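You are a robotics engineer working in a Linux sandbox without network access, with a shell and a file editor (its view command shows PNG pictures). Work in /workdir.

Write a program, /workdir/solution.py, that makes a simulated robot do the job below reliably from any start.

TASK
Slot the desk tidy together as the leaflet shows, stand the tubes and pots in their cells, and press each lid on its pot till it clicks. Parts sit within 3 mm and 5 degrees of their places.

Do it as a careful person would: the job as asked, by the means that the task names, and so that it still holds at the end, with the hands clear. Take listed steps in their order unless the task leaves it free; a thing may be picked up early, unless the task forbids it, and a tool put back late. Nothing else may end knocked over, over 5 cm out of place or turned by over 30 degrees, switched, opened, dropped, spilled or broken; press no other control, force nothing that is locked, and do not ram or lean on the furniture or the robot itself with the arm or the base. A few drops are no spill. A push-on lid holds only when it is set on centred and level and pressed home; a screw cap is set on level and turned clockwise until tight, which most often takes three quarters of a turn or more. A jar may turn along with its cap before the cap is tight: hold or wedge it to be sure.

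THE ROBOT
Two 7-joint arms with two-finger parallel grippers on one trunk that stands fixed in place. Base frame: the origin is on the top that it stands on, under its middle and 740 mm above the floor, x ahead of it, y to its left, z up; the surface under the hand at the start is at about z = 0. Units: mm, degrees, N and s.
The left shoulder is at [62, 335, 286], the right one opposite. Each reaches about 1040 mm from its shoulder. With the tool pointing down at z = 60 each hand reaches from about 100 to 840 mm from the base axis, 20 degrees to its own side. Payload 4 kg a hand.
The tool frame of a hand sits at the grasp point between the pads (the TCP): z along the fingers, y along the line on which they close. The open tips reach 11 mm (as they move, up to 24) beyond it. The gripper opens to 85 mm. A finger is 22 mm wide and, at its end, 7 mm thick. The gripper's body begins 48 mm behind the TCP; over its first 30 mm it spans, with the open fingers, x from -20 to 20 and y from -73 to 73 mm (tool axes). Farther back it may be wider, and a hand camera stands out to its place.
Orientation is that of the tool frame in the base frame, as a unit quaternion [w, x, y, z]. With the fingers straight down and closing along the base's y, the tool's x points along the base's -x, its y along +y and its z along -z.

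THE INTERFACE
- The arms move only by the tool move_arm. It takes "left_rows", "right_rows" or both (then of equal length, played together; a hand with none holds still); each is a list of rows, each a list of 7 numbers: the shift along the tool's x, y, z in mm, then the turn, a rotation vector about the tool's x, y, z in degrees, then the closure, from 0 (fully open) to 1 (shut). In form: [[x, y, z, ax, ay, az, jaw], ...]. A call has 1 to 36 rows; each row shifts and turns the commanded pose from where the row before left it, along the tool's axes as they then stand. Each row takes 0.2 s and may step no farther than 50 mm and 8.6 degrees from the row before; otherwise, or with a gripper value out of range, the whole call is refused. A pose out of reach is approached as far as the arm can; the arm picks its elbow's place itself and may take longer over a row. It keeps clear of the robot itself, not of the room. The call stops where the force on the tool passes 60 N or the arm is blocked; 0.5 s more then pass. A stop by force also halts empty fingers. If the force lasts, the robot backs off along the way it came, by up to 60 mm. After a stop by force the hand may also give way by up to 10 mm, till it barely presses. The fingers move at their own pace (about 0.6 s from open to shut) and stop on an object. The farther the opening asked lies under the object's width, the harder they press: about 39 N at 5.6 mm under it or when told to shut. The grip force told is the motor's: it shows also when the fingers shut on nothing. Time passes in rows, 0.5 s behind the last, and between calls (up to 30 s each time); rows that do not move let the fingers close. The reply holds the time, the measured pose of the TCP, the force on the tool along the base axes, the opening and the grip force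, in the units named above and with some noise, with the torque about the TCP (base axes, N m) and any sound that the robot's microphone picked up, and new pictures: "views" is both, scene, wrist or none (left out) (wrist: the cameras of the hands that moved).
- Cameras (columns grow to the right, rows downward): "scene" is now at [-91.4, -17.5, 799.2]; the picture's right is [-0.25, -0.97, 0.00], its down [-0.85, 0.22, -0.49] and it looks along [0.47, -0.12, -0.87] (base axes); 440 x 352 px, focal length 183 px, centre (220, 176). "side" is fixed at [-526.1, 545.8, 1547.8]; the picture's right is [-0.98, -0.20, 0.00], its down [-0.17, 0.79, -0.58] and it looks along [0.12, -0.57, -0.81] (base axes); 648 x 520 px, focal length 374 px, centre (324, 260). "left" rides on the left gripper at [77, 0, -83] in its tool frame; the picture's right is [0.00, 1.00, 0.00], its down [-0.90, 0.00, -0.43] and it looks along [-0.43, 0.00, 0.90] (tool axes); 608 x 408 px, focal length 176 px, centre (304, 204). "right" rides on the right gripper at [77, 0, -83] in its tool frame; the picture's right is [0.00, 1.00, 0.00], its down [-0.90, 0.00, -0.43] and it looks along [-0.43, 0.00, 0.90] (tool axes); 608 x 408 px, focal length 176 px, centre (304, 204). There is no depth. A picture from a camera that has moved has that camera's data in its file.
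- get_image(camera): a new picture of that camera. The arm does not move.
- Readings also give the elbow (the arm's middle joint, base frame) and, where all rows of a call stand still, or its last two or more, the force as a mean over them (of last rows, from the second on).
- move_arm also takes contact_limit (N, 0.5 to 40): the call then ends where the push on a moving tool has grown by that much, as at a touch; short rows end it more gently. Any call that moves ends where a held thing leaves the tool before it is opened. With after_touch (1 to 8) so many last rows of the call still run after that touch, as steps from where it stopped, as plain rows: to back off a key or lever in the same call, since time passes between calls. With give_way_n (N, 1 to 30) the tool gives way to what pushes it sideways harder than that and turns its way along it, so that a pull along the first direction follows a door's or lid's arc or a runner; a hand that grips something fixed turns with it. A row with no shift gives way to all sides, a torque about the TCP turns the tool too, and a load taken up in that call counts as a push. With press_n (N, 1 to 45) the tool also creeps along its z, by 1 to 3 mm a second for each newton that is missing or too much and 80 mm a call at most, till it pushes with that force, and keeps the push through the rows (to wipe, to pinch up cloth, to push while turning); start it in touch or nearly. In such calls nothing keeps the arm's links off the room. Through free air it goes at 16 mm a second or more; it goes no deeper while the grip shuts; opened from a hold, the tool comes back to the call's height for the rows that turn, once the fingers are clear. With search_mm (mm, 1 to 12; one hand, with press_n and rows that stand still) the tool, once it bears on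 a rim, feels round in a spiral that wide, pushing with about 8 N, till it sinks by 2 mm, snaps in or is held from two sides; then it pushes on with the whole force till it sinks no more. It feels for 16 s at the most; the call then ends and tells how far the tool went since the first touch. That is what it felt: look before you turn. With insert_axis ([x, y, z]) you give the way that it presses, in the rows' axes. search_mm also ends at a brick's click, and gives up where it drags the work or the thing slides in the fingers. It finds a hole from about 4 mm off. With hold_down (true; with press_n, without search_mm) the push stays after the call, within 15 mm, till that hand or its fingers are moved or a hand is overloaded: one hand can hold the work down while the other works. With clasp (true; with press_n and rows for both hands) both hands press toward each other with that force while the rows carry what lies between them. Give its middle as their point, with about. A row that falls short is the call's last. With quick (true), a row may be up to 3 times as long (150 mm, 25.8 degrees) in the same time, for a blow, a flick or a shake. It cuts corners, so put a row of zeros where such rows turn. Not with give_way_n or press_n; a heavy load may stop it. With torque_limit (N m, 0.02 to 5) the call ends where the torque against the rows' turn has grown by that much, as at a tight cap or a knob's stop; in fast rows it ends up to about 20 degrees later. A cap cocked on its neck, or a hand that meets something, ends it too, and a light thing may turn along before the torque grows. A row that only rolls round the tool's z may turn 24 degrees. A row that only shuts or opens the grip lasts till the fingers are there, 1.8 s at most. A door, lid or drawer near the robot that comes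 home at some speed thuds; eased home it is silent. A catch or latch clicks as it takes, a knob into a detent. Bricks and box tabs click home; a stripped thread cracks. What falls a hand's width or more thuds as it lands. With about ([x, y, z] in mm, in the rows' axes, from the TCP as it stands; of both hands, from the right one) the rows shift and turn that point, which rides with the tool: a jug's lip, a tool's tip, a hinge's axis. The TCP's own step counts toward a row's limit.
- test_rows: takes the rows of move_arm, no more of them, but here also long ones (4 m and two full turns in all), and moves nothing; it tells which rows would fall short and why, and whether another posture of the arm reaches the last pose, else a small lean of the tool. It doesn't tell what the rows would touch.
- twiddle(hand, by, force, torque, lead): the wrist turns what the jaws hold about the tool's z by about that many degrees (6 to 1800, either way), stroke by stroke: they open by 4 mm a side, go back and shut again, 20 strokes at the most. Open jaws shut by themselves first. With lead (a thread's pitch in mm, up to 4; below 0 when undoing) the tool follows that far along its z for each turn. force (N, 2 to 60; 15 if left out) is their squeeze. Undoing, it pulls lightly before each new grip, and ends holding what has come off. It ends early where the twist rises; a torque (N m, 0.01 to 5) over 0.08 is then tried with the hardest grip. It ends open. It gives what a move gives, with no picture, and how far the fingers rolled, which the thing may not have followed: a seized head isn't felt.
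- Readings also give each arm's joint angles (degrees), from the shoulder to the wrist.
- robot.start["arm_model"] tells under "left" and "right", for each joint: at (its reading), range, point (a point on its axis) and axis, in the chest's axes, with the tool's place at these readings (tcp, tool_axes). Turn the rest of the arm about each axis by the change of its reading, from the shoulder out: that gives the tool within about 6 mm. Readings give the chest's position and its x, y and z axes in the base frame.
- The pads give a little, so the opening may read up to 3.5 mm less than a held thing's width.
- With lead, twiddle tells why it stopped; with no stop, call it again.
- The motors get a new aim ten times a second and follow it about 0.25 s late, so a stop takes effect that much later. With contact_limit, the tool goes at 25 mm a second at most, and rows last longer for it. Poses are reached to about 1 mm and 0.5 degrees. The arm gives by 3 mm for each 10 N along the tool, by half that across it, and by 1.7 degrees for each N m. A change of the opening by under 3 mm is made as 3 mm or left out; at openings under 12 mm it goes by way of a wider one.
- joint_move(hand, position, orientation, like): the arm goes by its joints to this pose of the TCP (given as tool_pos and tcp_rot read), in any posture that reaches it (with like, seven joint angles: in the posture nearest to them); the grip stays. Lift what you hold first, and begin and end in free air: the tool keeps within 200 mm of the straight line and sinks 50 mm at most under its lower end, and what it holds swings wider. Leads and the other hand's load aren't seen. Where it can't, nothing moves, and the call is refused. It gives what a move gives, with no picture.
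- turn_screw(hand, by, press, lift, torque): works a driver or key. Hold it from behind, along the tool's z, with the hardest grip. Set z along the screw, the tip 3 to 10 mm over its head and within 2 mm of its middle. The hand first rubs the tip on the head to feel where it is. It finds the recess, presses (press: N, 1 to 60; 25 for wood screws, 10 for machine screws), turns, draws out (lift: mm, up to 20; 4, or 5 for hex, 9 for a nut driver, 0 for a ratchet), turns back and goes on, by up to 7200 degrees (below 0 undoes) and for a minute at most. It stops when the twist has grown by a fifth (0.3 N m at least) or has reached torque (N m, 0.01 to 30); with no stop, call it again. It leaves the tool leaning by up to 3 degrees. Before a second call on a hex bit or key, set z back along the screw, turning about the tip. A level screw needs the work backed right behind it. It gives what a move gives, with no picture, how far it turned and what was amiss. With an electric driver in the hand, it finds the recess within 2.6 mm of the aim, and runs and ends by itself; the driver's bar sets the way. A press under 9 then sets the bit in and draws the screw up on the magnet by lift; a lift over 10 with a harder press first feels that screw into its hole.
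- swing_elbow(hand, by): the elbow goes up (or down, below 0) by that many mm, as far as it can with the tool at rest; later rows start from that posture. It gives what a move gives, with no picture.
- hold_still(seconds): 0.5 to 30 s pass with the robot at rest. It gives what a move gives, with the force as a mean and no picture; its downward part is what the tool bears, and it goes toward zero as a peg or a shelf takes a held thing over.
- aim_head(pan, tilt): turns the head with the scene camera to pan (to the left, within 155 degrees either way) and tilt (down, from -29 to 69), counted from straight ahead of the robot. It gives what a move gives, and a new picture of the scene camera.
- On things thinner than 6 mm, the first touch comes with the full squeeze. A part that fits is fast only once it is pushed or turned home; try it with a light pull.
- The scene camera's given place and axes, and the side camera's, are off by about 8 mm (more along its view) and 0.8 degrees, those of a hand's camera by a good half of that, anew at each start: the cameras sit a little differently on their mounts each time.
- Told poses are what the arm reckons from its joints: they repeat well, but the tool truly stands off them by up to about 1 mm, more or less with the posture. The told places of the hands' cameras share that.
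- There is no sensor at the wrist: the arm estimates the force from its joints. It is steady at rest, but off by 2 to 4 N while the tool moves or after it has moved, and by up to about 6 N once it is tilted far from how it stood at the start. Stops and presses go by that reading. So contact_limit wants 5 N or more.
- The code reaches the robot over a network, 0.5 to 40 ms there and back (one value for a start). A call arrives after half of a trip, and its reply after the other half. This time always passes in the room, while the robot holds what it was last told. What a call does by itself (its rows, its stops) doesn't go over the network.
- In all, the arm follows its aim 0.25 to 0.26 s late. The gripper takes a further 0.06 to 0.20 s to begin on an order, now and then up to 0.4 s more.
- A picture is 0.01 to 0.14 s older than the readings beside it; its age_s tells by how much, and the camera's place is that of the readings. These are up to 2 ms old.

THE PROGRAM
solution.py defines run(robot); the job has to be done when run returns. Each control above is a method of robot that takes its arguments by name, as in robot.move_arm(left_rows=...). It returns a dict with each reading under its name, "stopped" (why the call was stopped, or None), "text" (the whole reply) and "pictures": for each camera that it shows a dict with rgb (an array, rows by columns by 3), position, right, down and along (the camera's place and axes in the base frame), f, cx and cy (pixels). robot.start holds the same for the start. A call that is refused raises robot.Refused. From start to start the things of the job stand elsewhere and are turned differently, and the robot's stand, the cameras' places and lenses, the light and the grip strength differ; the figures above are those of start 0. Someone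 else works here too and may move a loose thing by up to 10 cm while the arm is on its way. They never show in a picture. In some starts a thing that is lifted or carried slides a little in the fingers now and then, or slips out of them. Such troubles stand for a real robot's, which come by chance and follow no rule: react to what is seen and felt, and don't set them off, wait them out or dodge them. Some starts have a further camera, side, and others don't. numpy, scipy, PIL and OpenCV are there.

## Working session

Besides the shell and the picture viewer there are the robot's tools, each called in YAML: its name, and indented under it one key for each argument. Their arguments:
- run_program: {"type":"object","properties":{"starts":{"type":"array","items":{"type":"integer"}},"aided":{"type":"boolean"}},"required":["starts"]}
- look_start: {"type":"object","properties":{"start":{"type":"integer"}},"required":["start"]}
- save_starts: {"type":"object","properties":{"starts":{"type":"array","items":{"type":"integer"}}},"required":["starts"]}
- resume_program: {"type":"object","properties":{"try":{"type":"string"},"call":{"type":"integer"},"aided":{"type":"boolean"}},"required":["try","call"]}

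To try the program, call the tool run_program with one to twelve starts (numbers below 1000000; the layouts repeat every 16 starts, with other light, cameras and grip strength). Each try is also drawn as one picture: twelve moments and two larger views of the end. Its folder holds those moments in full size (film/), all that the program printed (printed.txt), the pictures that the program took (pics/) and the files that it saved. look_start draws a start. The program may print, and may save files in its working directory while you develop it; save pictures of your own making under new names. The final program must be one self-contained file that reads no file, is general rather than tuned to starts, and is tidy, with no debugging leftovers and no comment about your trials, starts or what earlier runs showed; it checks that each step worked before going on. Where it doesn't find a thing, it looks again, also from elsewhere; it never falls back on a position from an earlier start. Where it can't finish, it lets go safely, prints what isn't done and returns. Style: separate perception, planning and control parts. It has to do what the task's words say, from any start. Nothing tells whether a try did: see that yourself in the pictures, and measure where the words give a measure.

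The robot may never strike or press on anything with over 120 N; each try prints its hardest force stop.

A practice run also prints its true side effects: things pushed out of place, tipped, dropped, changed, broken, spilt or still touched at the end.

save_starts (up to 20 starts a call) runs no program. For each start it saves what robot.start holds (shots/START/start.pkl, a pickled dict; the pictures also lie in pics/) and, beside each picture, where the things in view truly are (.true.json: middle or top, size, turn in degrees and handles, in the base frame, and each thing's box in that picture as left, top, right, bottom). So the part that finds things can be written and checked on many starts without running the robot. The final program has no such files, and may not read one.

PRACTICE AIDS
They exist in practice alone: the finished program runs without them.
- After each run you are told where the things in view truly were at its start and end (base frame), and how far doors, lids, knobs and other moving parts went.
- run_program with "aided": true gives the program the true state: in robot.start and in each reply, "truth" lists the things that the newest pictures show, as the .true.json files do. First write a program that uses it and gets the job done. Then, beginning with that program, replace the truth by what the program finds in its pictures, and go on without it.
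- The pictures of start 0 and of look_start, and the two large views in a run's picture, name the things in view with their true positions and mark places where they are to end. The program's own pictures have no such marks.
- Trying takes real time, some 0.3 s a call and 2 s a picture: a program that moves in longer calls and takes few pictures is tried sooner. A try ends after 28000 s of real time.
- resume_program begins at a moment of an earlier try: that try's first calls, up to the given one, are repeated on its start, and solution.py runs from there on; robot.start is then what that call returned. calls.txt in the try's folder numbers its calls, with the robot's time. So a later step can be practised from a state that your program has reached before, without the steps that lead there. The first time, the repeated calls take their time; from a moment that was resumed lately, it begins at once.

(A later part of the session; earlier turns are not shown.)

```bash
cd /workdir/dev; cat > b.py <<'EOF'
from sy import *
import time
for n in range(16):
    sc,arms=setup(n); w=arms[1]; out=[]; t=time.time()
    for p in PARTS:
        if p in sc.loose:
            q=plan_taking(p,sc,arms,w)
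            if q:
                w=q.arm; out.append(f"{w.side[0]}{q.cost:.0f}"+('' if isinstance(p,Panel) else f"/{180-q.grasp.tilt:.0f}"))
            else: out.append('NONE')
            del sc.loose[p]
        sc.fitted[p]=p.home
    print(n,*out,round(time.time()-t))
rng=np.random.default_rng(0); res=[]
for k in range(24):
    sc,arms=setup(k%16); p=(SLOPING+SLOTTED)[k%7]
    while True:
        at=np.array([rng.uniform(150,600),rng.uniform(-400,300),0])
        if min(np.linalg.norm((q.pos-at)[:2])-(190 if q is sc.base or q in sc.racks.values() else 90) for q in [sc.base]) >0 and all(np.linalg.norm((q.pos-at)[:2])>100 for q in sc.loose.values()): break
    sc.loose[p]=Pose(at+2*UP,about_z(rng.uniform(0,360))@turn([0,90*rng.choice([-1,1]),0]))@level(*-p.middle)
    q=plan_handover(p,sc,arms); res.append(q and round(q.cost))
print(res); res=[]
for k in range(16):
    sc,arms=setup(k%16); p=(TUBES+POTS)[k%6]; stand=sc.loose[p].pos
    while True:
        at=np.array([rng.uniform(150,600),rng.uniform(-400,300),0])
        if np.linalg.norm((sc.base.pos-at)[:2])>190 and all(np.linalg.norm((q.pos-at)[:2])>100 for q in sc.loose.values()): break
    sc.loose[p]=Pose(at+22*UP,about_z(rng.uniform(0,360))@turn([0,90,0]))@level(*-p.middle)
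    q=plan_standing_up(p,[stand,at],sc,arms); res.append(q and round(q.cost))
print(res)
EOF
sed -i 's/if q is sc.base or q in sc.racks.values() else 90/if 1 else 90/' b.py; python3 b.py
```

```text
0 l15 l14 l12 l5 l8 l9 l6 l35/24 r13/0 r6/0 l47/24 l22/0 r27/0 r11/0 l11/0 11
1 l14 l15 l14 l6 l7 l8 l8 r16/0 l22/0 r10/0 l21/0 l21/0 r27/0 r11/0 l11/0 13
2 r30 r15 r13 r6 r9 r10 r9 r11/0 r7/0 r4/0 r19/0 r21/0 l27/0 r13/0 l11/0 10
3 l15 l16 l15 l9 l7 l8 l5 r18/0 r9/0 r4/0 l25/0 l22/0 l22/0 l7/0 l7/0 11
4 l16 l18 l17 l10 l33 l13 l7 r16/0 r8/0 r7/0 r18/0 l32/0 r28/0 r12/0 r6/0 11
5 l14 l15 l14 l5 l7 l8 l5 l11/0 r13/0 r4/0 r15/0 l26/0 l26/0 r11/0 l11/0 11
6 l16 l16 l16 r11 r10 r11 r8 r11/0 r8/0 r4/0 l21/0 r27/0 r23/0 r9/0 l11/0 11
7 l15 l15 l15 l9 l7 l8 l33 l12/0 r13/0 r4/0 r20/0 r24/0 r22/0 r7/0 r7/0 12
8 l15 l16 l16 r12 r10 r11 r8 r11/0 r8/0 r4/0 r16/0 r24/0 r24/0 r11/0 l11/0 10
9 l15 l13 l11 l7 l7 l8 l24 l14/0 l16/12 r9/0 l25/0 l21/0 r27/0 r14/12 r6/0 12
10 l15 l15 l15 l9 l7 l8 l36 l16/0 r13/0 r6/0 r17/0 r24/0 l29/0 l10/0 l6/0 11
11 l14 l15 l14 l5 l7 l8 l7 l15/12 r13/0 r4/0 r31/24 l28/0 r26/0 r7/0 r6/0 10
12 l14 l13 l11 l6 l7 l8 l8 l16/12 r13/0 r4/0 l25/0 l22/0 r44/24 l12/0 l9/0 11
13 l15 l15 l15 l17 l7 l7 l5 l14/12 l8/0 l9/12 r21/0 r22/0 l26/0 r14/0 l11/0 12
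14 l14 l13 l11 l22 l7 l8 l7 r16/0 r8/0 r7/0 r25/12 l27/0 r28/0 r6/0 r6/0 11
15 l14 l15 l14 l7 l7 l8 l7 l11/0 r13/0 r4/0 l22/0 l21/0 r27/0 r10/0 r6/0 11
[None, None, None, None, 86, 9, None, 6, 12, 17, None, None, 26, None, 65, 38, None, 13, 28, 43, None, None, None, 73]
[34, None, None, 40, 155, 19, 33, 25, None, None, None, 57, 54, 76, 42, 19]
```

```bash
cd /workdir/dev; sed -i 's/^for n in range(16):/for n in range(0):/' b.py; sed -i 's/res.append(q and round(q.cost))/res.append(round(q.cost) if q else at[:2].round().tolist())/' b.py; python3 b.py; mv src src_new; cp -r /tmp/src_025 src; python3 b.py; rm -r src; mv src_new src
```

```text
[[599.0, 287.0], [570.0, -150.0], [525.0, 151.0], [239.0, -336.0], 86, 9, [569.0, -320.0], 6, 12, 17, [566.0, -214.0], [180.0, 189.0], 26, [582.0, -141.0], 65, 38, [575.0, -311.0], 13, 28, 43, [561.0, 136.0], [541.0, 44.0], [595.0, -272.0], 73]
[34, [570.0, 79.0], [599.0, -155.0], 40, 155, 19, 33, 25, [193.0, -397.0], [596.0, -215.0], [581.0, 102.0], 57, 54, 76, 42, 19]
[[599.0, 287.0], [570.0, -150.0], [525.0, 151.0], [239.0, -336.0], 84, 9, [569.0, -320.0], 6, 12, 17, [566.0, -214.0], [180.0, 189.0], 26, [582.0, -141.0], 65, 38, [575.0, -311.0], 13, 26, 37, [561.0, 136.0], [541.0, 44.0], 21, 73]
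[34, [570.0, 79.0], [599.0, -155.0], 36, 149, 15, 26, 25, [193.0, -397.0], [596.0, -215.0], [581.0, 102.0], 57, 54, 67, 31, 18]
```

```bash
cd /workdir/dev; ./build.sh dev/rec.py; rm -rf /tmp/src_026; cp -r src /tmp/src_026
```

```text
2715 solution.py
```

run_program:
  starts: [76,84,88,89,90,91,92,93,94,95,96,97]
  aided: true

```text
start 76: the program ran to its end; ended at 825 s after 572 calls; force stops 0; side effects: none; picture: runs/026_start76/film.png
truly, at the start (base frame, mm): grooved base middle [313.0, -84.0, 8.0], turned -89.0 degrees; sloping panel middle [355.0, 163.0, 43.0], turned -90.0 degrees; sloping panel middle [355.0, 129.0, 43.0], turned -90.0 degrees; sloping panel middle [355.0, 95.0, 43.0], turned -90.0 degrees; sloping panel middle [355.0, 61.0, 43.0], turned -90.0 degrees; low slotted panel middle [436.0, -100.0, 23.0], turned -90.0 degrees; medium slotted panel middle [470.0, -100.0, 30.0], turned -90.0 degrees; tall slotted panel middle [504.0, -100.0, 37.0], turned -90.0 degrees; blue pen tube middle [525.0, -405.0, 56.0], turned -66.0 degrees; teal pen tube middle [425.0, -320.0, 50.0], turned -115.0 degrees; purple pen tube middle [375.0, -231.0, 44.0], turned 68.0 degrees; red little pot middle [154.0, -196.0, 31.0], turned 124.0 degrees; orange little pot middle [243.0, -246.0, 31.0], turned 39.0 degrees; yellow little pot middle [180.0, -395.0, 31.0], turned -66.0 degrees; red pot lid middle [107.0, -86.0, 13.0], turned -58.0 degrees; orange pot lid middle [611.0, 173.0, 13.0], turned 156.0 degrees
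truly, at the end (base frame, mm): grooved base middle [313.0, -84.0, 8.0], turned -88.0 degrees; sloping panel middle [309.0, -1.0, 44.0], turned -88.0 degrees; sloping panel middle [311.0, -57.0, 44.0], turned -88.0 degrees; sloping panel middle [313.0, -113.0, 44.0], turned -88.0 degrees; sloping panel middle [315.0, -169.0, 44.0], turned -88.0 degrees; low slotted panel middle [256.0, -87.0, 32.0], turned -88.0 degrees; medium slotted panel middle [312.0, -85.0, 39.0], turned -88.0 degrees; tall slotted panel middle [368.0, -83.0, 46.0], turned -88.0 degrees; blue pen tube middle [338.0, -27.0, 71.0], turned -14.0 degrees; teal pen tube middle [341.0, -84.0, 65.0], turned -83.0 degrees; purple pen tube middle [343.0, -139.0, 59.0], turned 180.0 degrees; red little pot middle [282.0, -29.0, 46.0], turned 125.0 degrees; orange little pot middle [284.0, -85.0, 46.0], turned 52.0 degrees; yellow little pot middle [285.0, -143.0, 46.0], turned -4.0 degrees; red pot lid middle [282.0, -29.0, 84.0], turned -87.0 degrees; orange pot lid middle [284.0, -85.0, 84.0], turned 108.0 degrees
off: 1.5 1.5 1.5 1.5 1.4 1.4 1.5 0.1 1.0 1.0 1.1 1.0 2.8 1.1 1.0 -
time 825.4 views 135

start 84: the program ran to its end; ended at 985 s after 626 calls; force stops 0; side effects: none; picture: runs/026_start84/film.png
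truly, at the start (base frame, mm): grooved base middle [170.0, -32.0, 8.0], turned 75.0 degrees; sloping panel middle [355.0, 263.0, 43.0], turned -90.0 degrees; sloping panel middle [355.0, 229.0, 43.0], turned -90.0 degrees; sloping panel middle [355.0, 195.0, 43.0], turned -90.0 degrees; sloping panel middle [355.0, 161.0, 43.0], turned -90.0 degrees; low slotted panel middle [436.0, 0.0, 23.0], turned -90.0 degrees; medium slotted panel middle [470.0, 0.0, 30.0], turned -90.0 degrees; tall slotted panel middle [504.0, 0.0, 37.0], turned -90.0 degrees; blue pen tube middle [572.0, -292.0, 56.0], turned 44.0 degrees; teal pen tube middle [426.0, -278.0, 50.0], turned -140.0 degrees; purple pen tube middle [469.0, -201.0, 44.0], turned 31.0 degrees; red little pot middle [362.0, -192.0, 31.0], turned -88.0 degrees; orange little pot middle [166.0, -218.0, 31.0], turned -76.0 degrees; yellow little pot middle [336.0, -301.0, 31.0], turned 115.0 degrees; red pot lid middle [159.0, 185.0, 13.0], turned -42.0 degrees; orange pot lid middle [328.0, 83.0, 13.0], turned -105.0 degrees
truly, at the end (base frame, mm): grooved base middle [166.0, -32.0, 8.0], turned 75.0 degrees; sloping panel middle [144.0, -113.0, 44.0], turned 75.0 degrees; sloping panel middle [159.0, -59.0, 44.0], turned 75.0 degrees; sloping panel middle [174.0, -5.0, 44.0], turned 75.0 degrees; sloping panel middle [189.0, 49.0, 44.0], turned 75.0 degrees; low slotted panel middle [221.0, -46.0, 32.0], turned 75.0 degrees; medium slotted panel middle [166.0, -32.0, 39.0], turned 75.0 degrees; tall slotted panel middle [112.0, -17.0, 46.0], turned 75.0 degrees; blue pen tube middle [125.0, -78.0, 71.0], turned 118.0 degrees; teal pen tube middle [140.0, -24.0, 65.0], turned -75.0 degrees; purple pen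 tube middle [154.0, 31.0, 59.0], turned -74.0 degrees; red little pot middle [180.0, -93.0, 46.0], turned -3.0 degrees; orange little pot middle [194.0, -39.0, 46.0], turned -41.0 degrees; yellow little pot middle [208.0, 15.0, 46.0], turned 170.0 degrees; red pot lid middle [180.0, -93.0, 84.0], turned 23.0 degrees; orange pot lid middle [194.0, -39.0, 84.0], turned -100.0 degrees
off: 0.6 0.6 0.9 1.4 0.5 0.0 1.0 1.8 1.3 1.0 1.5 1.0 0.5 1.5 1.0 -
time 984.9 views 155

start 88: the program ran to its end; ended at 911 s after 593 calls; force stops 0; side effects: none; picture: runs/026_start88/film.png
truly, at the start (base frame, mm): grooved base middle [202.0, 18.0, 8.0], turned 117.0 degrees; sloping panel middle [355.0, 263.0, 43.0], turned -90.0 degrees; sloping panel middle [355.0, 229.0, 43.0], turned -90.0 degrees; sloping panel middle [355.0, 195.0, 43.0], turned -90.0 degrees; sloping panel middle [355.0, 161.0, 43.0], turned -90.0 degrees; low slotted panel middle [436.0, 0.0, 23.0], turned -90.0 degrees; medium slotted panel middle [470.0, 0.0, 30.0], turned -90.0 degrees; tall slotted panel middle [504.0, 0.0, 37.0], turned -90.0 degrees; blue pen tube middle [513.0, -268.0, 56.0], turned -125.0 degrees; teal pen tube middle [496.0, -161.0, 50.0], turned 161.0 degrees; purple pen tube middle [376.0, -147.0, 44.0], turned -110.0 degrees; red little pot middle [375.0, 86.0, 31.0], turned -72.0 degrees; orange little pot middle [296.0, -193.0, 31.0], turned -15.0 degrees; yellow little pot middle [336.0, -293.0, 31.0], turned 27.0 degrees; red pot lid middle [175.0, 219.0, 13.0], turned -20.0 degrees; orange pot lid middle [420.0, 308.0, 13.0], turned -66.0 degrees
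truly, at the end (base frame, mm): grooved base middle [200.0, 17.0, 8.0], turned 116.0 degrees; sloping panel middle [237.0, -58.0, 44.0], turned 116.0 degrees; sloping panel middle [213.0, -7.0, 44.0], turned 116.0 degrees; sloping panel middle [188.0, 43.0, 44.0], turned 116.0 degrees; sloping panel middle [163.0, 93.0, 44.0], turned 116.0 degrees; low slotted panel middle [251.0, 43.0, 32.0], turned 116.0 degrees; medium slotted panel middle [201.0, 18.0, 39.0], turned 116.0 degrees; tall slotted panel middle [150.0, -7.0, 46.0], turned 116.0 degrees; blue pen tube middle [199.0, -45.0, 71.0], turned -68.0 degrees; teal pen tube middle [175.0, 6.0, 65.0], turned -153.0 degrees; purple pen tube middle [149.0, 54.0, 59.0], turned -64.0 degrees; red little pot middle [249.0, -21.0, 46.0], turned -1.0 degrees; orange little pot middle [225.0, 31.0, 46.0], turned 61.0 degrees; yellow little pot middle [201.0, 81.0, 46.0], turned 103.0 degrees; red pot lid middle [249.0, -21.0, 84.0], turned -44.0 degrees; orange pot lid middle [225.0, 31.0, 84.0], turned -120.0 degrees
off: 0.7 1.5 1.0 0.7 0.6 1.4 1.6 1.7 1.3 0.7 0.7 1.7 1.4 0.7 1.7 -
time 911.1 views 144

start 89: the program ran to its end; ended at 882 s after 611 calls; force stops 0; side effects: none; picture: runs/026_start89/film.png
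truly, at the start (base frame, mm): grooved base middle [327.0, -75.0, 8.0], turned -94.0 degrees; sloping panel middle [355.0, 163.0, 43.0], turned -90.0 degrees; sloping panel middle [355.0, 129.0, 43.0], turned -90.0 degrees; sloping panel middle [355.0, 95.0, 43.0], turned -90.0 degrees; sloping panel middle [355.0, 61.0, 43.0], turned -90.0 degrees; low slotted panel middle [436.0, -100.0, 23.0], turned -90.0 degrees; medium slotted panel middle [470.0, -100.0, 30.0], turned -90.0 degrees; tall slotted panel middle [504.0, -100.0, 37.0], turned -90.0 degrees; blue pen tube middle [486.0, -276.0, 56.0], turned -76.0 degrees; teal pen tube middle [270.0, -322.0, 50.0], turned 73.0 degrees; purple pen tube middle [361.0, -226.0, 44.0], turned -154.0 degrees; red little pot middle [198.0, -233.0, 31.0], turned -57.0 degrees; orange little pot middle [161.0, -131.0, 31.0], turned -34.0 degrees; yellow little pot middle [402.0, -354.0, 31.0], turned 113.0 degrees; red pot lid middle [115.0, -1.0, 13.0], turned 41.0 degrees; orange pot lid middle [476.0, 77.0, 13.0], turned 81.0 degrees
truly, at the end (base frame, mm): grooved base middle [326.0, -77.0, 8.0], turned -94.0 degrees; sloping panel middle [333.0, 6.0, 44.0], turned -94.0 degrees; sloping panel middle [328.0, -50.0, 44.0], turned -94.0 degrees; sloping panel middle [324.0, -106.0, 44.0], turned -94.0 degrees; sloping panel middle [319.0, -162.0, 44.0], turned -94.0 degrees; low slotted panel middle [270.0, -74.0, 32.0], turned -95.0 degrees; medium slotted panel middle [326.0, -78.0, 39.0], turned -94.0 degrees; tall slotted panel middle [382.0, -82.0, 46.0], turned -94.0 degrees; blue pen tube middle [358.0, -24.0, 71.0], turned -20.0 degrees; teal pen tube middle [354.0, -79.0, 65.0], turned 130.0 degrees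; purple pen tube middle [350.0, -134.0, 59.0], turned -48.0 degrees; red little pot middle [301.0, -19.0, 46.0], turned 29.0 degrees; orange little pot middle [298.0, -74.0, 46.0], turned 32.0 degrees; yellow little pot middle [294.0, -130.0, 46.0], turned 148.0 degrees; red pot lid middle [301.0, -19.0, 84.0], turned 17.0 degrees; orange pot lid middle [298.0, -74.0, 84.0], turned 86.0 degrees
off: 1.5 1.1 1.2 1.7 1.1 1.0 0.9 0.8 0.1 0.9 1.0 1.0 0.9 1.0 1.0 -
time 882.4 views 143

start 90: the program ran to its end; ended at 1148 s after 818 calls; force stops 0; side effects: none; picture: runs/026_start90/film.png
truly, at the start (base frame, mm): grooved base middle [333.0, 15.0, 8.0], turned -88.0 degrees; sloping panel middle [355.0, 263.0, 43.0], turned -90.0 degrees; sloping panel middle [355.0, 229.0, 43.0], turned -90.0 degrees; sloping panel middle [355.0, 195.0, 43.0], turned -90.0 degrees; sloping panel middle [355.0, 161.0, 43.0], turned -90.0 degrees; low slotted panel middle [436.0, 0.0, 23.0], turned -90.0 degrees; medium slotted panel middle [470.0, 0.0, 30.0], turned -90.0 degrees; tall slotted panel middle [504.0, 0.0, 37.0], turned -90.0 degrees; blue pen tube middle [333.0, -306.0, 56.0], turned -151.0 degrees; teal pen tube middle [411.0, -260.0, 50.0], turned 49.0 degrees; purple pen tube middle [100.0, 87.0, 44.0], turned -77.0 degrees; red little pot middle [166.0, -59.0, 31.0], turned -156.0 degrees; orange little pot middle [288.0, -179.0, 31.0], turned -42.0 degrees; yellow little pot middle [98.0, -147.0, 31.0], turned 44.0 degrees; red pot lid middle [200.0, 109.0, 13.0], turned 15.0 degrees; orange pot lid middle [383.0, -166.0, 13.0], turned -162.0 degrees
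truly, at the end (base frame, mm): grooved base middle [335.0, 13.0, 8.0], turned -86.0 degrees; sloping panel middle [329.0, 96.0, 44.0], turned -86.0 degrees; sloping panel middle [332.0, 40.0, 44.0], turned -86.0 degrees; sloping panel middle [336.0, -16.0, 44.0], turned -86.0 degrees; sloping panel middle [340.0, -72.0, 44.0], turned -86.0 degrees; low slotted panel middle [278.0, 8.0, 32.0], turned -86.0 degrees; medium slotted panel middle [334.0, 12.0, 39.0], turned -86.0 degrees; tall slotted panel middle [390.0, 16.0, 46.0], turned -86.0 degrees; blue pen tube middle [358.0, 71.0, 71.0], turned -96.0 degrees; teal pen tube middle [362.0, 15.0, 65.0], turned 83.0 degrees; purple pen tube middle [366.0, -40.0, 59.0], turned 27.0 degrees; red little pot middle [303.0, 66.0, 46.0], turned -169.0 degrees; orange little pot middle [306.0, 12.0, 46.0], turned 32.0 degrees; yellow little pot middle [310.0, -46.0, 46.0], turned 67.0 degrees; red pot lid middle [303.0, 66.0, 84.0], turned 29.0 degrees; orange pot lid middle [306.0, 12.0, 84.0], turned -158.0 degrees
off: 0.9 1.5 1.5 1.6 1.3 1.4 1.6 1.2 0.9 1.0 0.9 1.4 1.5 0.9 1.4 -
time 1147.8 views 200

start 91: the program ran to its end; ended at 859 s after 605 calls; force stops 0; side effects: none; picture: runs/026_start91/film.png
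truly, at the start (base frame, mm): grooved base middle [310.0, -54.0, 8.0], turned -86.0 degrees; sloping panel middle [355.0, 213.0, 43.0], turned -90.0 degrees; sloping panel middle [355.0, 179.0, 43.0], turned -90.0 degrees; sloping panel middle [355.0, 145.0, 43.0], turned -90.0 degrees; sloping panel middle [355.0, 111.0, 43.0], turned -90.0 degrees; low slotted panel middle [436.0, -50.0, 23.0], turned -90.0 degrees; medium slotted panel middle [470.0, -50.0, 30.0], turned -90.0 degrees; tall slotted panel middle [504.0, -50.0, 37.0], turned -90.0 degrees; blue pen tube middle [574.0, -342.0, 56.0], turned -114.0 degrees; teal pen tube middle [470.0, -226.0, 50.0], turned -97.0 degrees; purple pen tube middle [375.0, -238.0, 44.0], turned -7.0 degrees; red little pot middle [168.0, -248.0, 31.0], turned 24.0 degrees; orange little pot middle [164.0, -167.0, 31.0], turned 118.0 degrees; yellow little pot middle [495.0, -314.0, 31.0], turned -78.0 degrees; red pot lid middle [124.0, 59.0, 13.0], turned -70.0 degrees; orange pot lid middle [478.0, 91.0, 13.0], turned -90.0 degrees
truly, at the end (base frame, mm): grooved base middle [315.0, -55.0, 8.0], turned -86.0 degrees; sloping panel middle [309.0, 28.0, 44.0], turned -86.0 degrees; sloping panel middle [313.0, -28.0, 44.0], turned -86.0 degrees; sloping panel middle [317.0, -84.0, 44.0], turned -86.0 degrees; sloping panel middle [321.0, -139.0, 44.0], turned -86.0 degrees; low slotted panel middle [259.0, -60.0, 32.0], turned -86.0 degrees; medium slotted panel middle [315.0, -56.0, 39.0], turned -86.0 degrees; tall slotted panel middle [371.0, -52.0, 46.0], turned -86.0 degrees; blue pen tube middle [340.0, 3.0, 71.0], turned -59.0 degrees; teal pen tube middle [343.0, -54.0, 65.0], turned -63.0 degrees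; purple pen tube middle [347.0, -108.0, 59.0], turned -3.0 degrees; red little pot middle [283.0, -1.0, 46.0], turned 158.0 degrees; orange little pot middle [287.0, -56.0, 46.0], turned 143.0 degrees; yellow little pot middle [291.0, -113.0, 46.0], turned -44.0 degrees; red pot lid middle [283.0, -1.0, 84.0], turned -93.0 degrees; orange pot lid middle [287.0, -56.0, 84.0], turned -87.0 degrees
off: 0.9 1.1 1.2 0.6 0.9 1.0 1.1 0.9 1.0 1.0 0.2 1.0 0.2 0.2 1.0 -
time 859.5 views 149

start 92: the program ran to its end; ended at 888 s after 620 calls; force stops 0; side effects: none; picture: runs/026_start92/film.png
truly, at the start (base frame, mm): grooved base middle [313.0, -84.0, 8.0], turned -89.0 degrees; sloping panel middle [355.0, 163.0, 43.0], turned -90.0 degrees; sloping panel middle [355.0, 129.0, 43.0], turned -90.0 degrees; sloping panel middle [355.0, 95.0, 43.0], turned -90.0 degrees; sloping panel middle [355.0, 61.0, 43.0], turned -90.0 degrees; low slotted panel middle [436.0, -100.0, 23.0], turned -90.0 degrees; medium slotted panel middle [470.0, -100.0, 30.0], turned -90.0 degrees; tall slotted panel middle [504.0, -100.0, 37.0], turned -90.0 degrees; blue pen tube middle [525.0, -405.0, 56.0], turned -66.0 degrees; teal pen tube middle [425.0, -320.0, 50.0], turned -115.0 degrees; purple pen tube middle [375.0, -231.0, 44.0], turned 68.0 degrees; red little pot middle [154.0, -196.0, 31.0], turned 124.0 degrees; orange little pot middle [243.0, -246.0, 31.0], turned 39.0 degrees; yellow little pot middle [180.0, -395.0, 31.0], turned -66.0 degrees; red pot lid middle [107.0, -86.0, 13.0], turned -58.0 degrees; orange pot lid middle [611.0, 173.0, 13.0], turned 156.0 degrees
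truly, at the end (base frame, mm): grooved base middle [313.0, -83.0, 8.0], turned -88.0 degrees; sloping panel middle [310.0, 1.0, 44.0], turned -88.0 degrees; sloping panel middle [312.0, -55.0, 44.0], turned -88.0 degrees; sloping panel middle [314.0, -111.0, 44.0], turned -88.0 degrees; sloping panel middle [315.0, -167.0, 44.0], turned -88.0 degrees; low slotted panel middle [257.0, -85.0, 32.0], turned -88.0 degrees; medium slotted panel middle [313.0, -83.0, 39.0], turned -88.0 degrees; tall slotted panel middle [369.0, -82.0, 46.0], turned -88.0 degrees; blue pen tube middle [341.0, -26.0, 71.0], turned -15.0 degrees; teal pen tube middle [342.0, -82.0, 65.0], turned -83.0 degrees; purple pen tube middle [343.0, -139.0, 59.0], turned 178.0 degrees; red little pot middle [283.0, -28.0, 46.0], turned 125.0 degrees; orange little pot middle [285.0, -83.0, 46.0], turned 52.0 degrees; yellow little pot middle [286.0, -140.0, 46.0], turned -3.0 degrees; red pot lid middle [283.0, -28.0, 84.0], turned -87.0 degrees; orange pot lid middle [285.0, -83.0, 84.0], turned 107.0 degrees
off: 0.5 0.5 0.5 1.1 1.0 0.0 0.1 1.0 1.0 2.0 0.1 1.0 1.0 0.1 1.0 -
time 887.5 views 144

start 93: the program ran to its end; ended at 815 s after 562 calls; force stops 0; side effects: none; picture: runs/026_start93/film.png
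truly, at the start (base frame, mm): grooved base middle [283.0, 14.0, 8.0], turned -90.0 degrees; sloping panel middle [355.0, 263.0, 43.0], turned -90.0 degrees; sloping panel middle [355.0, 229.0, 43.0], turned -90.0 degrees; sloping panel middle [355.0, 195.0, 43.0], turned -90.0 degrees; sloping panel middle [355.0, 161.0, 43.0], turned -90.0 degrees; low slotted panel middle [436.0, 0.0, 23.0], turned -90.0 degrees; medium slotted panel middle [470.0, 0.0, 30.0], turned -90.0 degrees; tall slotted panel middle [504.0, 0.0, 37.0], turned -90.0 degrees; blue pen tube middle [470.0, -197.0, 56.0], turned -111.0 degrees; teal pen tube middle [244.0, -133.0, 50.0], turned -137.0 degrees; purple pen tube middle [375.0, -231.0, 44.0], turned 90.0 degrees; red little pot middle [527.0, -282.0, 31.0], turned 36.0 degrees; orange little pot middle [147.0, 87.0, 31.0], turned 47.0 degrees; yellow little pot middle [107.0, -113.0, 31.0], turned -146.0 degrees; red pot lid middle [166.0, 176.0, 13.0], turned -65.0 degrees; orange pot lid middle [490.0, 222.0, 13.0], turned 177.0 degrees
truly, at the end (base frame, mm): grooved base middle [289.0, 13.0, 8.0], turned -90.0 degrees; sloping panel middle [288.0, 96.0, 44.0], turned -90.0 degrees; sloping panel middle [289.0, 40.0, 44.0], turned -90.0 degrees; sloping panel middle [289.0, -16.0, 44.0], turned -90.0 degrees; sloping panel middle [289.0, -72.0, 44.0], turned -90.0 degrees; low slotted panel middle [233.0, 12.0, 32.0], turned -90.0 degrees; medium slotted panel middle [289.0, 12.0, 39.0], turned -90.0 degrees; tall slotted panel middle [345.0, 12.0, 46.0], turned -90.0 degrees; blue pen tube middle [317.0, 69.0, 71.0], turned -70.0 degrees; teal pen tube middle [317.0, 12.0, 65.0], turned -126.0 degrees; purple pen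 tube middle [318.0, -44.0, 59.0], turned 109.0 degrees; red little pot middle [262.0, 70.0, 46.0], turned 176.0 degrees; orange little pot middle [260.0, 13.0, 46.0], turned -90.0 degrees; yellow little pot middle [262.0, -43.0, 46.0], turned -126.0 degrees; red pot lid middle [262.0, 70.0, 84.0], turned -75.0 degrees; orange pot lid middle [260.0, 13.0, 84.0], turned 137.0 degrees
off: 1.5 1.1 1.1 1.1 1.0 1.0 1.0 1.4 1.0 0.0 1.4 1.0 1.0 1.4 1.0 -
time 815.1 views 135

start 94: the program ran to its end; ended at 848 s after 589 calls; force stops 0; side effects: none; picture: runs/026_start94/film.png
truly, at the start (base frame, mm): grooved base middle [309.0, -80.0, 8.0], turned -87.0 degrees; sloping panel middle [355.0, 163.0, 43.0], turned -90.0 degrees; sloping panel middle [355.0, 129.0, 43.0], turned -90.0 degrees; sloping panel middle [355.0, 95.0, 43.0], turned -90.0 degrees; sloping panel middle [355.0, 61.0, 43.0], turned -90.0 degrees; low slotted panel middle [436.0, -100.0, 23.0], turned -90.0 degrees; medium slotted panel middle [470.0, -100.0, 30.0], turned -90.0 degrees; tall slotted panel middle [504.0, -100.0, 37.0], turned -90.0 degrees; blue pen tube middle [305.0, -238.0, 56.0], turned -35.0 degrees; teal pen tube middle [450.0, -419.0, 50.0], turned -161.0 degrees; purple pen tube middle [449.0, -302.0, 44.0], turned -118.0 degrees; red little pot middle [259.0, -322.0, 31.0], turned -110.0 degrees; orange little pot middle [146.0, -148.0, 31.0], turned 96.0 degrees; yellow little pot middle [358.0, -367.0, 31.0], turned 124.0 degrees; red pot lid middle [167.0, 74.0, 13.0], turned 160.0 degrees; orange pot lid middle [483.0, 56.0, 13.0], turned 19.0 degrees
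truly, at the end (base frame, mm): grooved base middle [307.0, -81.0, 8.0], turned -88.0 degrees; sloping panel middle [304.0, 2.0, 44.0], turned -88.0 degrees; sloping panel middle [306.0, -54.0, 44.0], turned -88.0 degrees; sloping panel middle [308.0, -110.0, 44.0], turned -88.0 degrees; sloping panel middle [310.0, -166.0, 44.0], turned -88.0 degrees; low slotted panel middle [251.0, -84.0, 32.0], turned -88.0 degrees; medium slotted panel middle [307.0, -82.0, 39.0], turned -88.0 degrees; tall slotted panel middle [363.0, -79.0, 46.0], turned -88.0 degrees; blue pen tube middle [334.0, -23.0, 71.0], turned -4.0 degrees; teal pen tube middle [336.0, -79.0, 65.0], turned -68.0 degrees; purple pen tube middle [338.0, -137.0, 59.0], turned 13.0 degrees; red little pot middle [276.0, -25.0, 46.0], turned 62.0 degrees; orange little pot middle [279.0, -82.0, 46.0], turned 103.0 degrees; yellow little pot middle [281.0, -139.0, 46.0], turned 166.0 degrees; red pot lid middle [276.0, -25.0, 84.0], turned 132.0 degrees; orange pot lid middle [279.0, -82.0, 84.0], turned 18.0 degrees
off: 1.1 1.1 1.1 1.2 0.1 1.0 1.0 1.5 1.4 1.4 1.5 0.0 1.1 1.5 0.0 -
time 848.4 views 143

start 95: the program ran to its end; ended at 834 s after 598 calls; force stops 0; side effects: none; picture: runs/026_start95/film.png
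truly, at the start (base frame, mm): grooved base middle [299.0, -38.0, 8.0], turned -88.0 degrees; sloping panel middle [355.0, 213.0, 43.0], turned -90.0 degrees; sloping panel middle [355.0, 179.0, 43.0], turned -90.0 degrees; sloping panel middle [355.0, 145.0, 43.0], turned -90.0 degrees; sloping panel middle [355.0, 111.0, 43.0], turned -90.0 degrees; low slotted panel middle [436.0, -50.0, 23.0], turned -90.0 degrees; medium slotted panel middle [470.0, -50.0, 30.0], turned -90.0 degrees; tall slotted panel middle [504.0, -50.0, 37.0], turned -90.0 degrees; blue pen tube middle [433.0, -235.0, 56.0], turned -96.0 degrees; teal pen tube middle [439.0, -364.0, 50.0], turned -179.0 degrees; purple pen tube middle [163.0, -24.0, 44.0], turned -173.0 degrees; red little pot middle [236.0, -233.0, 31.0], turned -99.0 degrees; orange little pot middle [308.0, -198.0, 31.0], turned -32.0 degrees; yellow little pot middle [574.0, -318.0, 31.0], turned -42.0 degrees; red pot lid middle [146.0, 187.0, 13.0], turned 56.0 degrees; orange pot lid middle [481.0, 92.0, 13.0], turned -6.0 degrees
truly, at the end (base frame, mm): grooved base middle [307.0, -41.0, 8.0], turned -88.0 degrees; sloping panel middle [303.0, 42.0, 44.0], turned -88.0 degrees; sloping panel middle [305.0, -14.0, 44.0], turned -88.0 degrees; sloping panel middle [307.0, -70.0, 44.0], turned -88.0 degrees; sloping panel middle [310.0, -126.0, 44.0], turned -88.0 degrees; low slotted panel middle [250.0, -45.0, 32.0], turned -88.0 degrees; medium slotted panel middle [306.0, -42.0, 39.0], turned -88.0 degrees; tall slotted panel middle [362.0, -40.0, 46.0], turned -88.0 degrees; blue pen tube middle [333.0, 17.0, 71.0], turned -54.0 degrees; teal pen tube middle [336.0, -40.0, 65.0], turned -127.0 degrees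; purple pen tube middle [338.0, -98.0, 59.0], turned -79.0 degrees; red little pot middle [277.0, 14.0, 46.0], turned -98.0 degrees; orange little pot middle [278.0, -43.0, 46.0], turned -30.0 degrees; yellow little pot middle [281.0, -99.0, 46.0], turned -70.0 degrees; red pot lid middle [277.0, 14.0, 84.0], turned 29.0 degrees; orange pot lid middle [278.0, -43.0, 84.0], turned 6.0 degrees
off: 1.5 1.5 1.5 1.2 1.4 1.4 2.3 2.3 1.0 1.1 0.1 1.4 1.1 0.1 1.4 -
time 833.8 views 139

start 96: the program ran to its end; ended at 888 s after 591 calls; force stops 0; side effects: none; picture: runs/026_start96/film.png
truly, at the start (base frame, mm): grooved base middle [230.0, -117.0, 8.0], turned -6.0 degrees; sloping panel middle [355.0, 163.0, 43.0], turned -90.0 degrees; sloping panel middle [355.0, 129.0, 43.0], turned -90.0 degrees; sloping panel middle [355.0, 95.0, 43.0], turned -90.0 degrees; sloping panel middle [355.0, 61.0, 43.0], turned -90.0 degrees; low slotted panel middle [436.0, -100.0, 23.0], turned -90.0 degrees; medium slotted panel middle [470.0, -100.0, 30.0], turned -90.0 degrees; tall slotted panel middle [504.0, -100.0, 37.0], turned -90.0 degrees; blue pen tube middle [424.0, -285.0, 56.0], turned 99.0 degrees; teal pen tube middle [391.0, -382.0, 50.0], turned 6.0 degrees; purple pen tube middle [110.0, -248.0, 44.0], turned -104.0 degrees; red little pot middle [177.0, -351.0, 31.0], turned -178.0 degrees; orange little pot middle [299.0, -243.0, 31.0], turned -86.0 degrees; yellow little pot middle [489.0, -409.0, 31.0], turned 30.0 degrees; red pot lid middle [193.0, 123.0, 13.0], turned -98.0 degrees; orange pot lid middle [482.0, 180.0, 13.0], turned 17.0 degrees
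truly, at the end (base frame, mm): grooved base middle [232.0, -115.0, 8.0], turned -6.0 degrees; sloping panel middle [149.0, -107.0, 44.0], turned -6.0 degrees; sloping panel middle [205.0, -113.0, 44.0], turned -6.0 degrees; sloping panel middle [260.0, -118.0, 44.0], turned -6.0 degrees; sloping panel middle [316.0, -124.0, 44.0], turned -6.0 degrees; low slotted panel middle [227.0, -171.0, 32.0], turned -6.0 degrees; medium slotted panel middle [233.0, -115.0, 39.0], turned -6.0 degrees; tall slotted panel middle [239.0, -59.0, 46.0], turned -6.0 degrees; blue pen tube middle [181.0, -82.0, 71.0], turned 154.0 degrees; teal pen tube middle [236.0, -87.0, 65.0], turned 111.0 degrees; purple pen tube middle [291.0, -93.0, 59.0], turned -82.0 degrees; red little pot middle [174.0, -137.0, 46.0], turned 58.0 degrees; orange little pot middle [230.0, -144.0, 46.0], turned -87.0 degrees; yellow little pot middle [286.0, -148.0, 46.0], turned 113.0 degrees; red pot lid middle [174.0, -137.0, 84.0], turned -113.0 degrees; orange pot lid middle [230.0, -144.0, 84.0], turned -28.0 degrees
off: 1.1 1.4 0.5 0.7 1.2 1.0 0.9 0.4 1.1 1.9 0.6 1.5 1.4 0.6 1.5 -
time 888.3 views 136

start 97: the program ran to its end; ended at 924 s after 616 calls; force stops 0; side effects: none; picture: runs/026_start97/film.png
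truly, at the start (base frame, mm): grooved base middle [311.0, -45.0, 8.0], turned -86.0 degrees; sloping panel middle [355.0, 213.0, 43.0], turned -90.0 degrees; sloping panel middle [355.0, 179.0, 43.0], turned -90.0 degrees; sloping panel middle [355.0, 145.0, 43.0], turned -90.0 degrees; sloping panel middle [355.0, 111.0, 43.0], turned -90.0 degrees; low slotted panel middle [436.0, -50.0, 23.0], turned -90.0 degrees; medium slotted panel middle [470.0, -50.0, 30.0], turned -90.0 degrees; tall slotted panel middle [504.0, -50.0, 37.0], turned -90.0 degrees; blue pen tube middle [343.0, -364.0, 56.0], turned -23.0 degrees; teal pen tube middle [159.0, -227.0, 50.0], turned -55.0 degrees; purple pen tube middle [463.0, -228.0, 44.0], turned -122.0 degrees; red little pot middle [250.0, -208.0, 31.0], turned -99.0 degrees; orange little pot middle [178.0, 7.0, 31.0], turned -134.0 degrees; yellow little pot middle [592.0, -321.0, 31.0], turned -123.0 degrees; red pot lid middle [135.0, -91.0, 13.0], turned 119.0 degrees; orange pot lid middle [576.0, 233.0, 13.0], turned 123.0 degrees
truly, at the end (base frame, mm): grooved base middle [317.0, -44.0, 8.0], turned -85.0 degrees; sloping panel middle [310.0, 39.0, 44.0], turned -85.0 degrees; sloping panel middle [314.0, -16.0, 44.0], turned -85.0 degrees; sloping panel middle [319.0, -72.0, 44.0], turned -85.0 degrees; sloping panel middle [323.0, -128.0, 44.0], turned -85.0 degrees; low slotted panel middle [260.0, -49.0, 32.0], turned -85.0 degrees; medium slotted panel middle [316.0, -45.0, 39.0], turned -85.0 degrees; tall slotted panel middle [372.0, -40.0, 46.0], turned -85.0 degrees; blue pen tube middle [341.0, 14.0, 71.0], turned 31.0 degrees; teal pen tube middle [346.0, -42.0, 65.0], turned -30.0 degrees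; purple pen tube middle [350.0, -97.0, 59.0], turned -108.0 degrees; red little pot middle [284.0, 10.0, 46.0], turned -115.0 degrees; orange little pot middle [290.0, -46.0, 46.0], turned -89.0 degrees; yellow little pot middle [293.0, -102.0, 46.0], turned -159.0 degrees; red pot lid middle [284.0, 10.0, 84.0], turned 85.0 degrees; orange pot lid middle [290.0, -46.0, 84.0], turned 77.0 degrees
off: 0.9 0.8 0.7 1.4 1.2 1.4 1.2 0.4 1.2 1.0 0.7 1.0 1.0 0.7 1.0 -
time 924.1 views 147
```

```bash
cd /workdir/dev; ./lg.sh 026_start76 | grep -E 'inspect|play|shifted|press|touch' | sed -n '8,$p' | cut -c1-170; echo; ./lg.sh 026_start95 | grep -E 'inspect (pur|low)|shifted' | cut -c1-170
```

```text
292 v53 inspect sloping panel 4 s0.82 n14 fl14 [0.3 0] TRUE[1.1 0 0.5] tilt0
335 v60 inspect tall slotted panel s1.00 n21 fl21 [0 -1.1] TRUE[0.9 -1 0] tilt0
368 v67 inspect medium slotted panel s0.91 n20 fl20 [0 -0] TRUE[1 -1 0] tilt0
400 v74 inspect low slotted panel s0.91 n21 fl21 [0 0] TRUE[1 -1.1 0] tilt0
437 v80 play s0.86 n56 fl0 [-1.8 2] 0.1
437 v80 inspect purple tube s1.00 n96 fl0 [2.2 -2.2] TRUE[2.9 -2 0] tilt0
448 v80 shifted [341.7 -138.6 104.6] F[-0.2 1.3 0.2] op43.3 [2.1 2.3 0]
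454 v81 play s0.93 n63 fl0 [-1.6 3.8] 0.1
454 v81 inspect purple tube s0.99 n95 fl0 [-0.6 -0.5] TRUE[0 0.1 0] tilt0
486 v87 play s0.84 n85 fl0 [-1.8 1.5] -0.0
486 v87 inspect teal tube s0.96 n92 fl0 [0.9 0.2] TRUE[1 0 0] tilt0
523 v93 play s0.94 n97 fl0 [-1.9 1] -0.1
523 v93 inspect blue tube s0.94 n90 fl0 [0 -0.2] TRUE[-0.1 -1 0] tilt0
572 v99 play s1.00 n118 fl0 [-2.1 0.4] -0.0
572 v99 inspect red pot s0.99 n95 fl0 [1.2 0.2] TRUE[1 -1.1 0] tilt0
605 v105 play s1.00 n101 fl0 [-2.3 0.5] -0.1
605 v105 inspect orange pot s1.00 n96 fl0 [1 -1.4] TRUE[0.9 -3.1 0] tilt0
614 v105 shifted [285.8 -83.6 86.9] F[-0.7 0.2 1.3] op42.9 [1.3 1.1 -0]
620 v106 play s1.00 n101 fl0 [-2.7 0.4] 0.0
620 v106 inspect orange pot s0.99 n95 fl0 [1 0.3] TRUE[0 -1 0] tilt0
667 v112 play s0.98 n115 fl0 [-1.3 0.6] -0.0
667 v112 inspect yellow pot s1.00 n96 fl0 [-0.4 -0.5] TRUE[0 -1 0] tilt0
690 v116 touch [281.2 -30.3 110.6] F[-1.6 0.7 1.8] op14.8 TOUCH (([0.4, 0.1, 1.6]), 0.2049491500744991)
694 v116 press [281.7 -30.4 109.1] F[-0.7 1.4 4.6] op14.8 (([0.4, 0.8, 0.1]), 0.22310462601644662)
700 v117 play s1.00 n116 fl0 [-1.9 0.7] -0.0
700 v117 inspect red pot lid s0.92 n48 fl0 [2.3 -0.9] TRUE[2 -1.1 0] tilt0
712 v117 shifted [282.8 -28.6 107.7] F[0 0.4 -0.1] op14.8 [0.8 2.3 -0]
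719 v118 play s0.99 n115 fl0 [-1.9 0.7] 0.0
719 v118 inspect red pot lid s0.94 n49 fl0 [0.4 0.1] TRUE[0 -1.1 0] tilt0
754 v122 touch [284.7 -86.1 110.2] F[-0.6 1.6 6.8] op14.8 (([1.1, 1.4, 0.9]), 0.37261779161884717)
758 v122 press [285 -86 109] F[-0.5 2.2 8] op14.8 (([1.1, 1.6, -0.3]), 0.48256238855943956)
765 v123 play s0.97 n99 fl0 [-2.6 0.7] 0.1
765 v123 inspect orange pot lid s0.98 n51 fl0 [1 -0.2] TRUE[0 -1 0] tilt0
792 v127 touch [284.6 -142.3 109.7] F[-0.2 1.2 1.7] op14.8 TOUCH (([0.5, 0.2, 1.2]), 0.09419740496312659)
796 v127 press [285.3 -143.1 106.8] F[-1 1.8 9.2] op14.8 (([1.6, 0.9, -1.7]), 0.3982556848904032)
803 v128 play s0.98 n116 fl0 [-1.1 0.6] -0.1
803 v128 inspect yellow pot lid s0.90 n47 fl0 [0.7 -1] None
805 v129 play s0.97 n56 fl0 [-1.2 2.1] 0.0
805 v129 inspect purple tube s0.99 n95 fl0 [-0.7 -0.2] TRUE[0 0.1 0] tilt0
807 v130 play s0.80 n61 fl0 [-1.2 2.2] -0.2
807 v130 inspect teal tube s0.97 n93 fl0 [0.9 -0.4] TRUE[1 0 0] tilt0
809 v131 play s0.95 n98 fl0 [-1.9 2.1] -0.1
809 v131 inspect blue tube s0.98 n94 fl0 [0.6 -1.1] TRUE[-0.1 -1 0] tilt0
810 v132 play s1.00 n118 fl0 [-1.8 0.7] -0.0
810 v132 inspect red pot lid s0.77 n40 fl0 [-0.1 0.2] TRUE[0 -1.1 0] tilt0
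813 v133 play s1.00 n103 fl0 [-2.2 0.6] -0.1
813 v133 inspect orange pot lid s0.92 n48 fl0 [0.8 0] TRUE[0 -1 0] tilt0
815 v134 play s1.00 n118 fl0 [-1.2 0.7] -0.0
815 v134 inspect yellow pot lid s0.98 n51 fl0 [0.9 -1.1] None

394 v76 inspect low slotted panel s0.88 n21 fl21 [0 0] TRUE[2 -1.1 0] tilt0
429 v82 inspect purple tube s1.00 n96 fl0 [3.2 -1.7] TRUE[4 -1.1 0] tilt0
439 v82 shifted [338 -95.8 105.2] F[-1.7 -1.2 1.7] op42.9 [1.6 3.2 -0]
445 v83 inspect purple tube s0.99 n95 fl0 [-1.7 -0.4] TRUE[-1 0.1 0] tilt0
453 v83 shifted [337.9 -98 104.8] F[-2.5 0 0.4] op42.9 [0.5 -1.7 -0]
459 v84 inspect purple tube s0.99 n95 fl0 [1.3 -0] TRUE[2 1 0] tilt0
547 v96 shifted [332.4 16.9 115.3] F[-2.3 -0.8 -0.7] op42.5 [1.1 1.4 -0]
716 v120 shifted [277.3 14.4 108.6] F[-2.9 0.9 -1.1] op14.7 [1.3 1.2 -0]
809 v131 shifted [280.8 -98.9 108.3] F[-3.6 -0.6 0.3] op14.7 [0.5 1.9 -0]
818 v133 inspect purple tube s0.97 n93 fl0 [1.2 0] TRUE[2 1 0] tilt0
```

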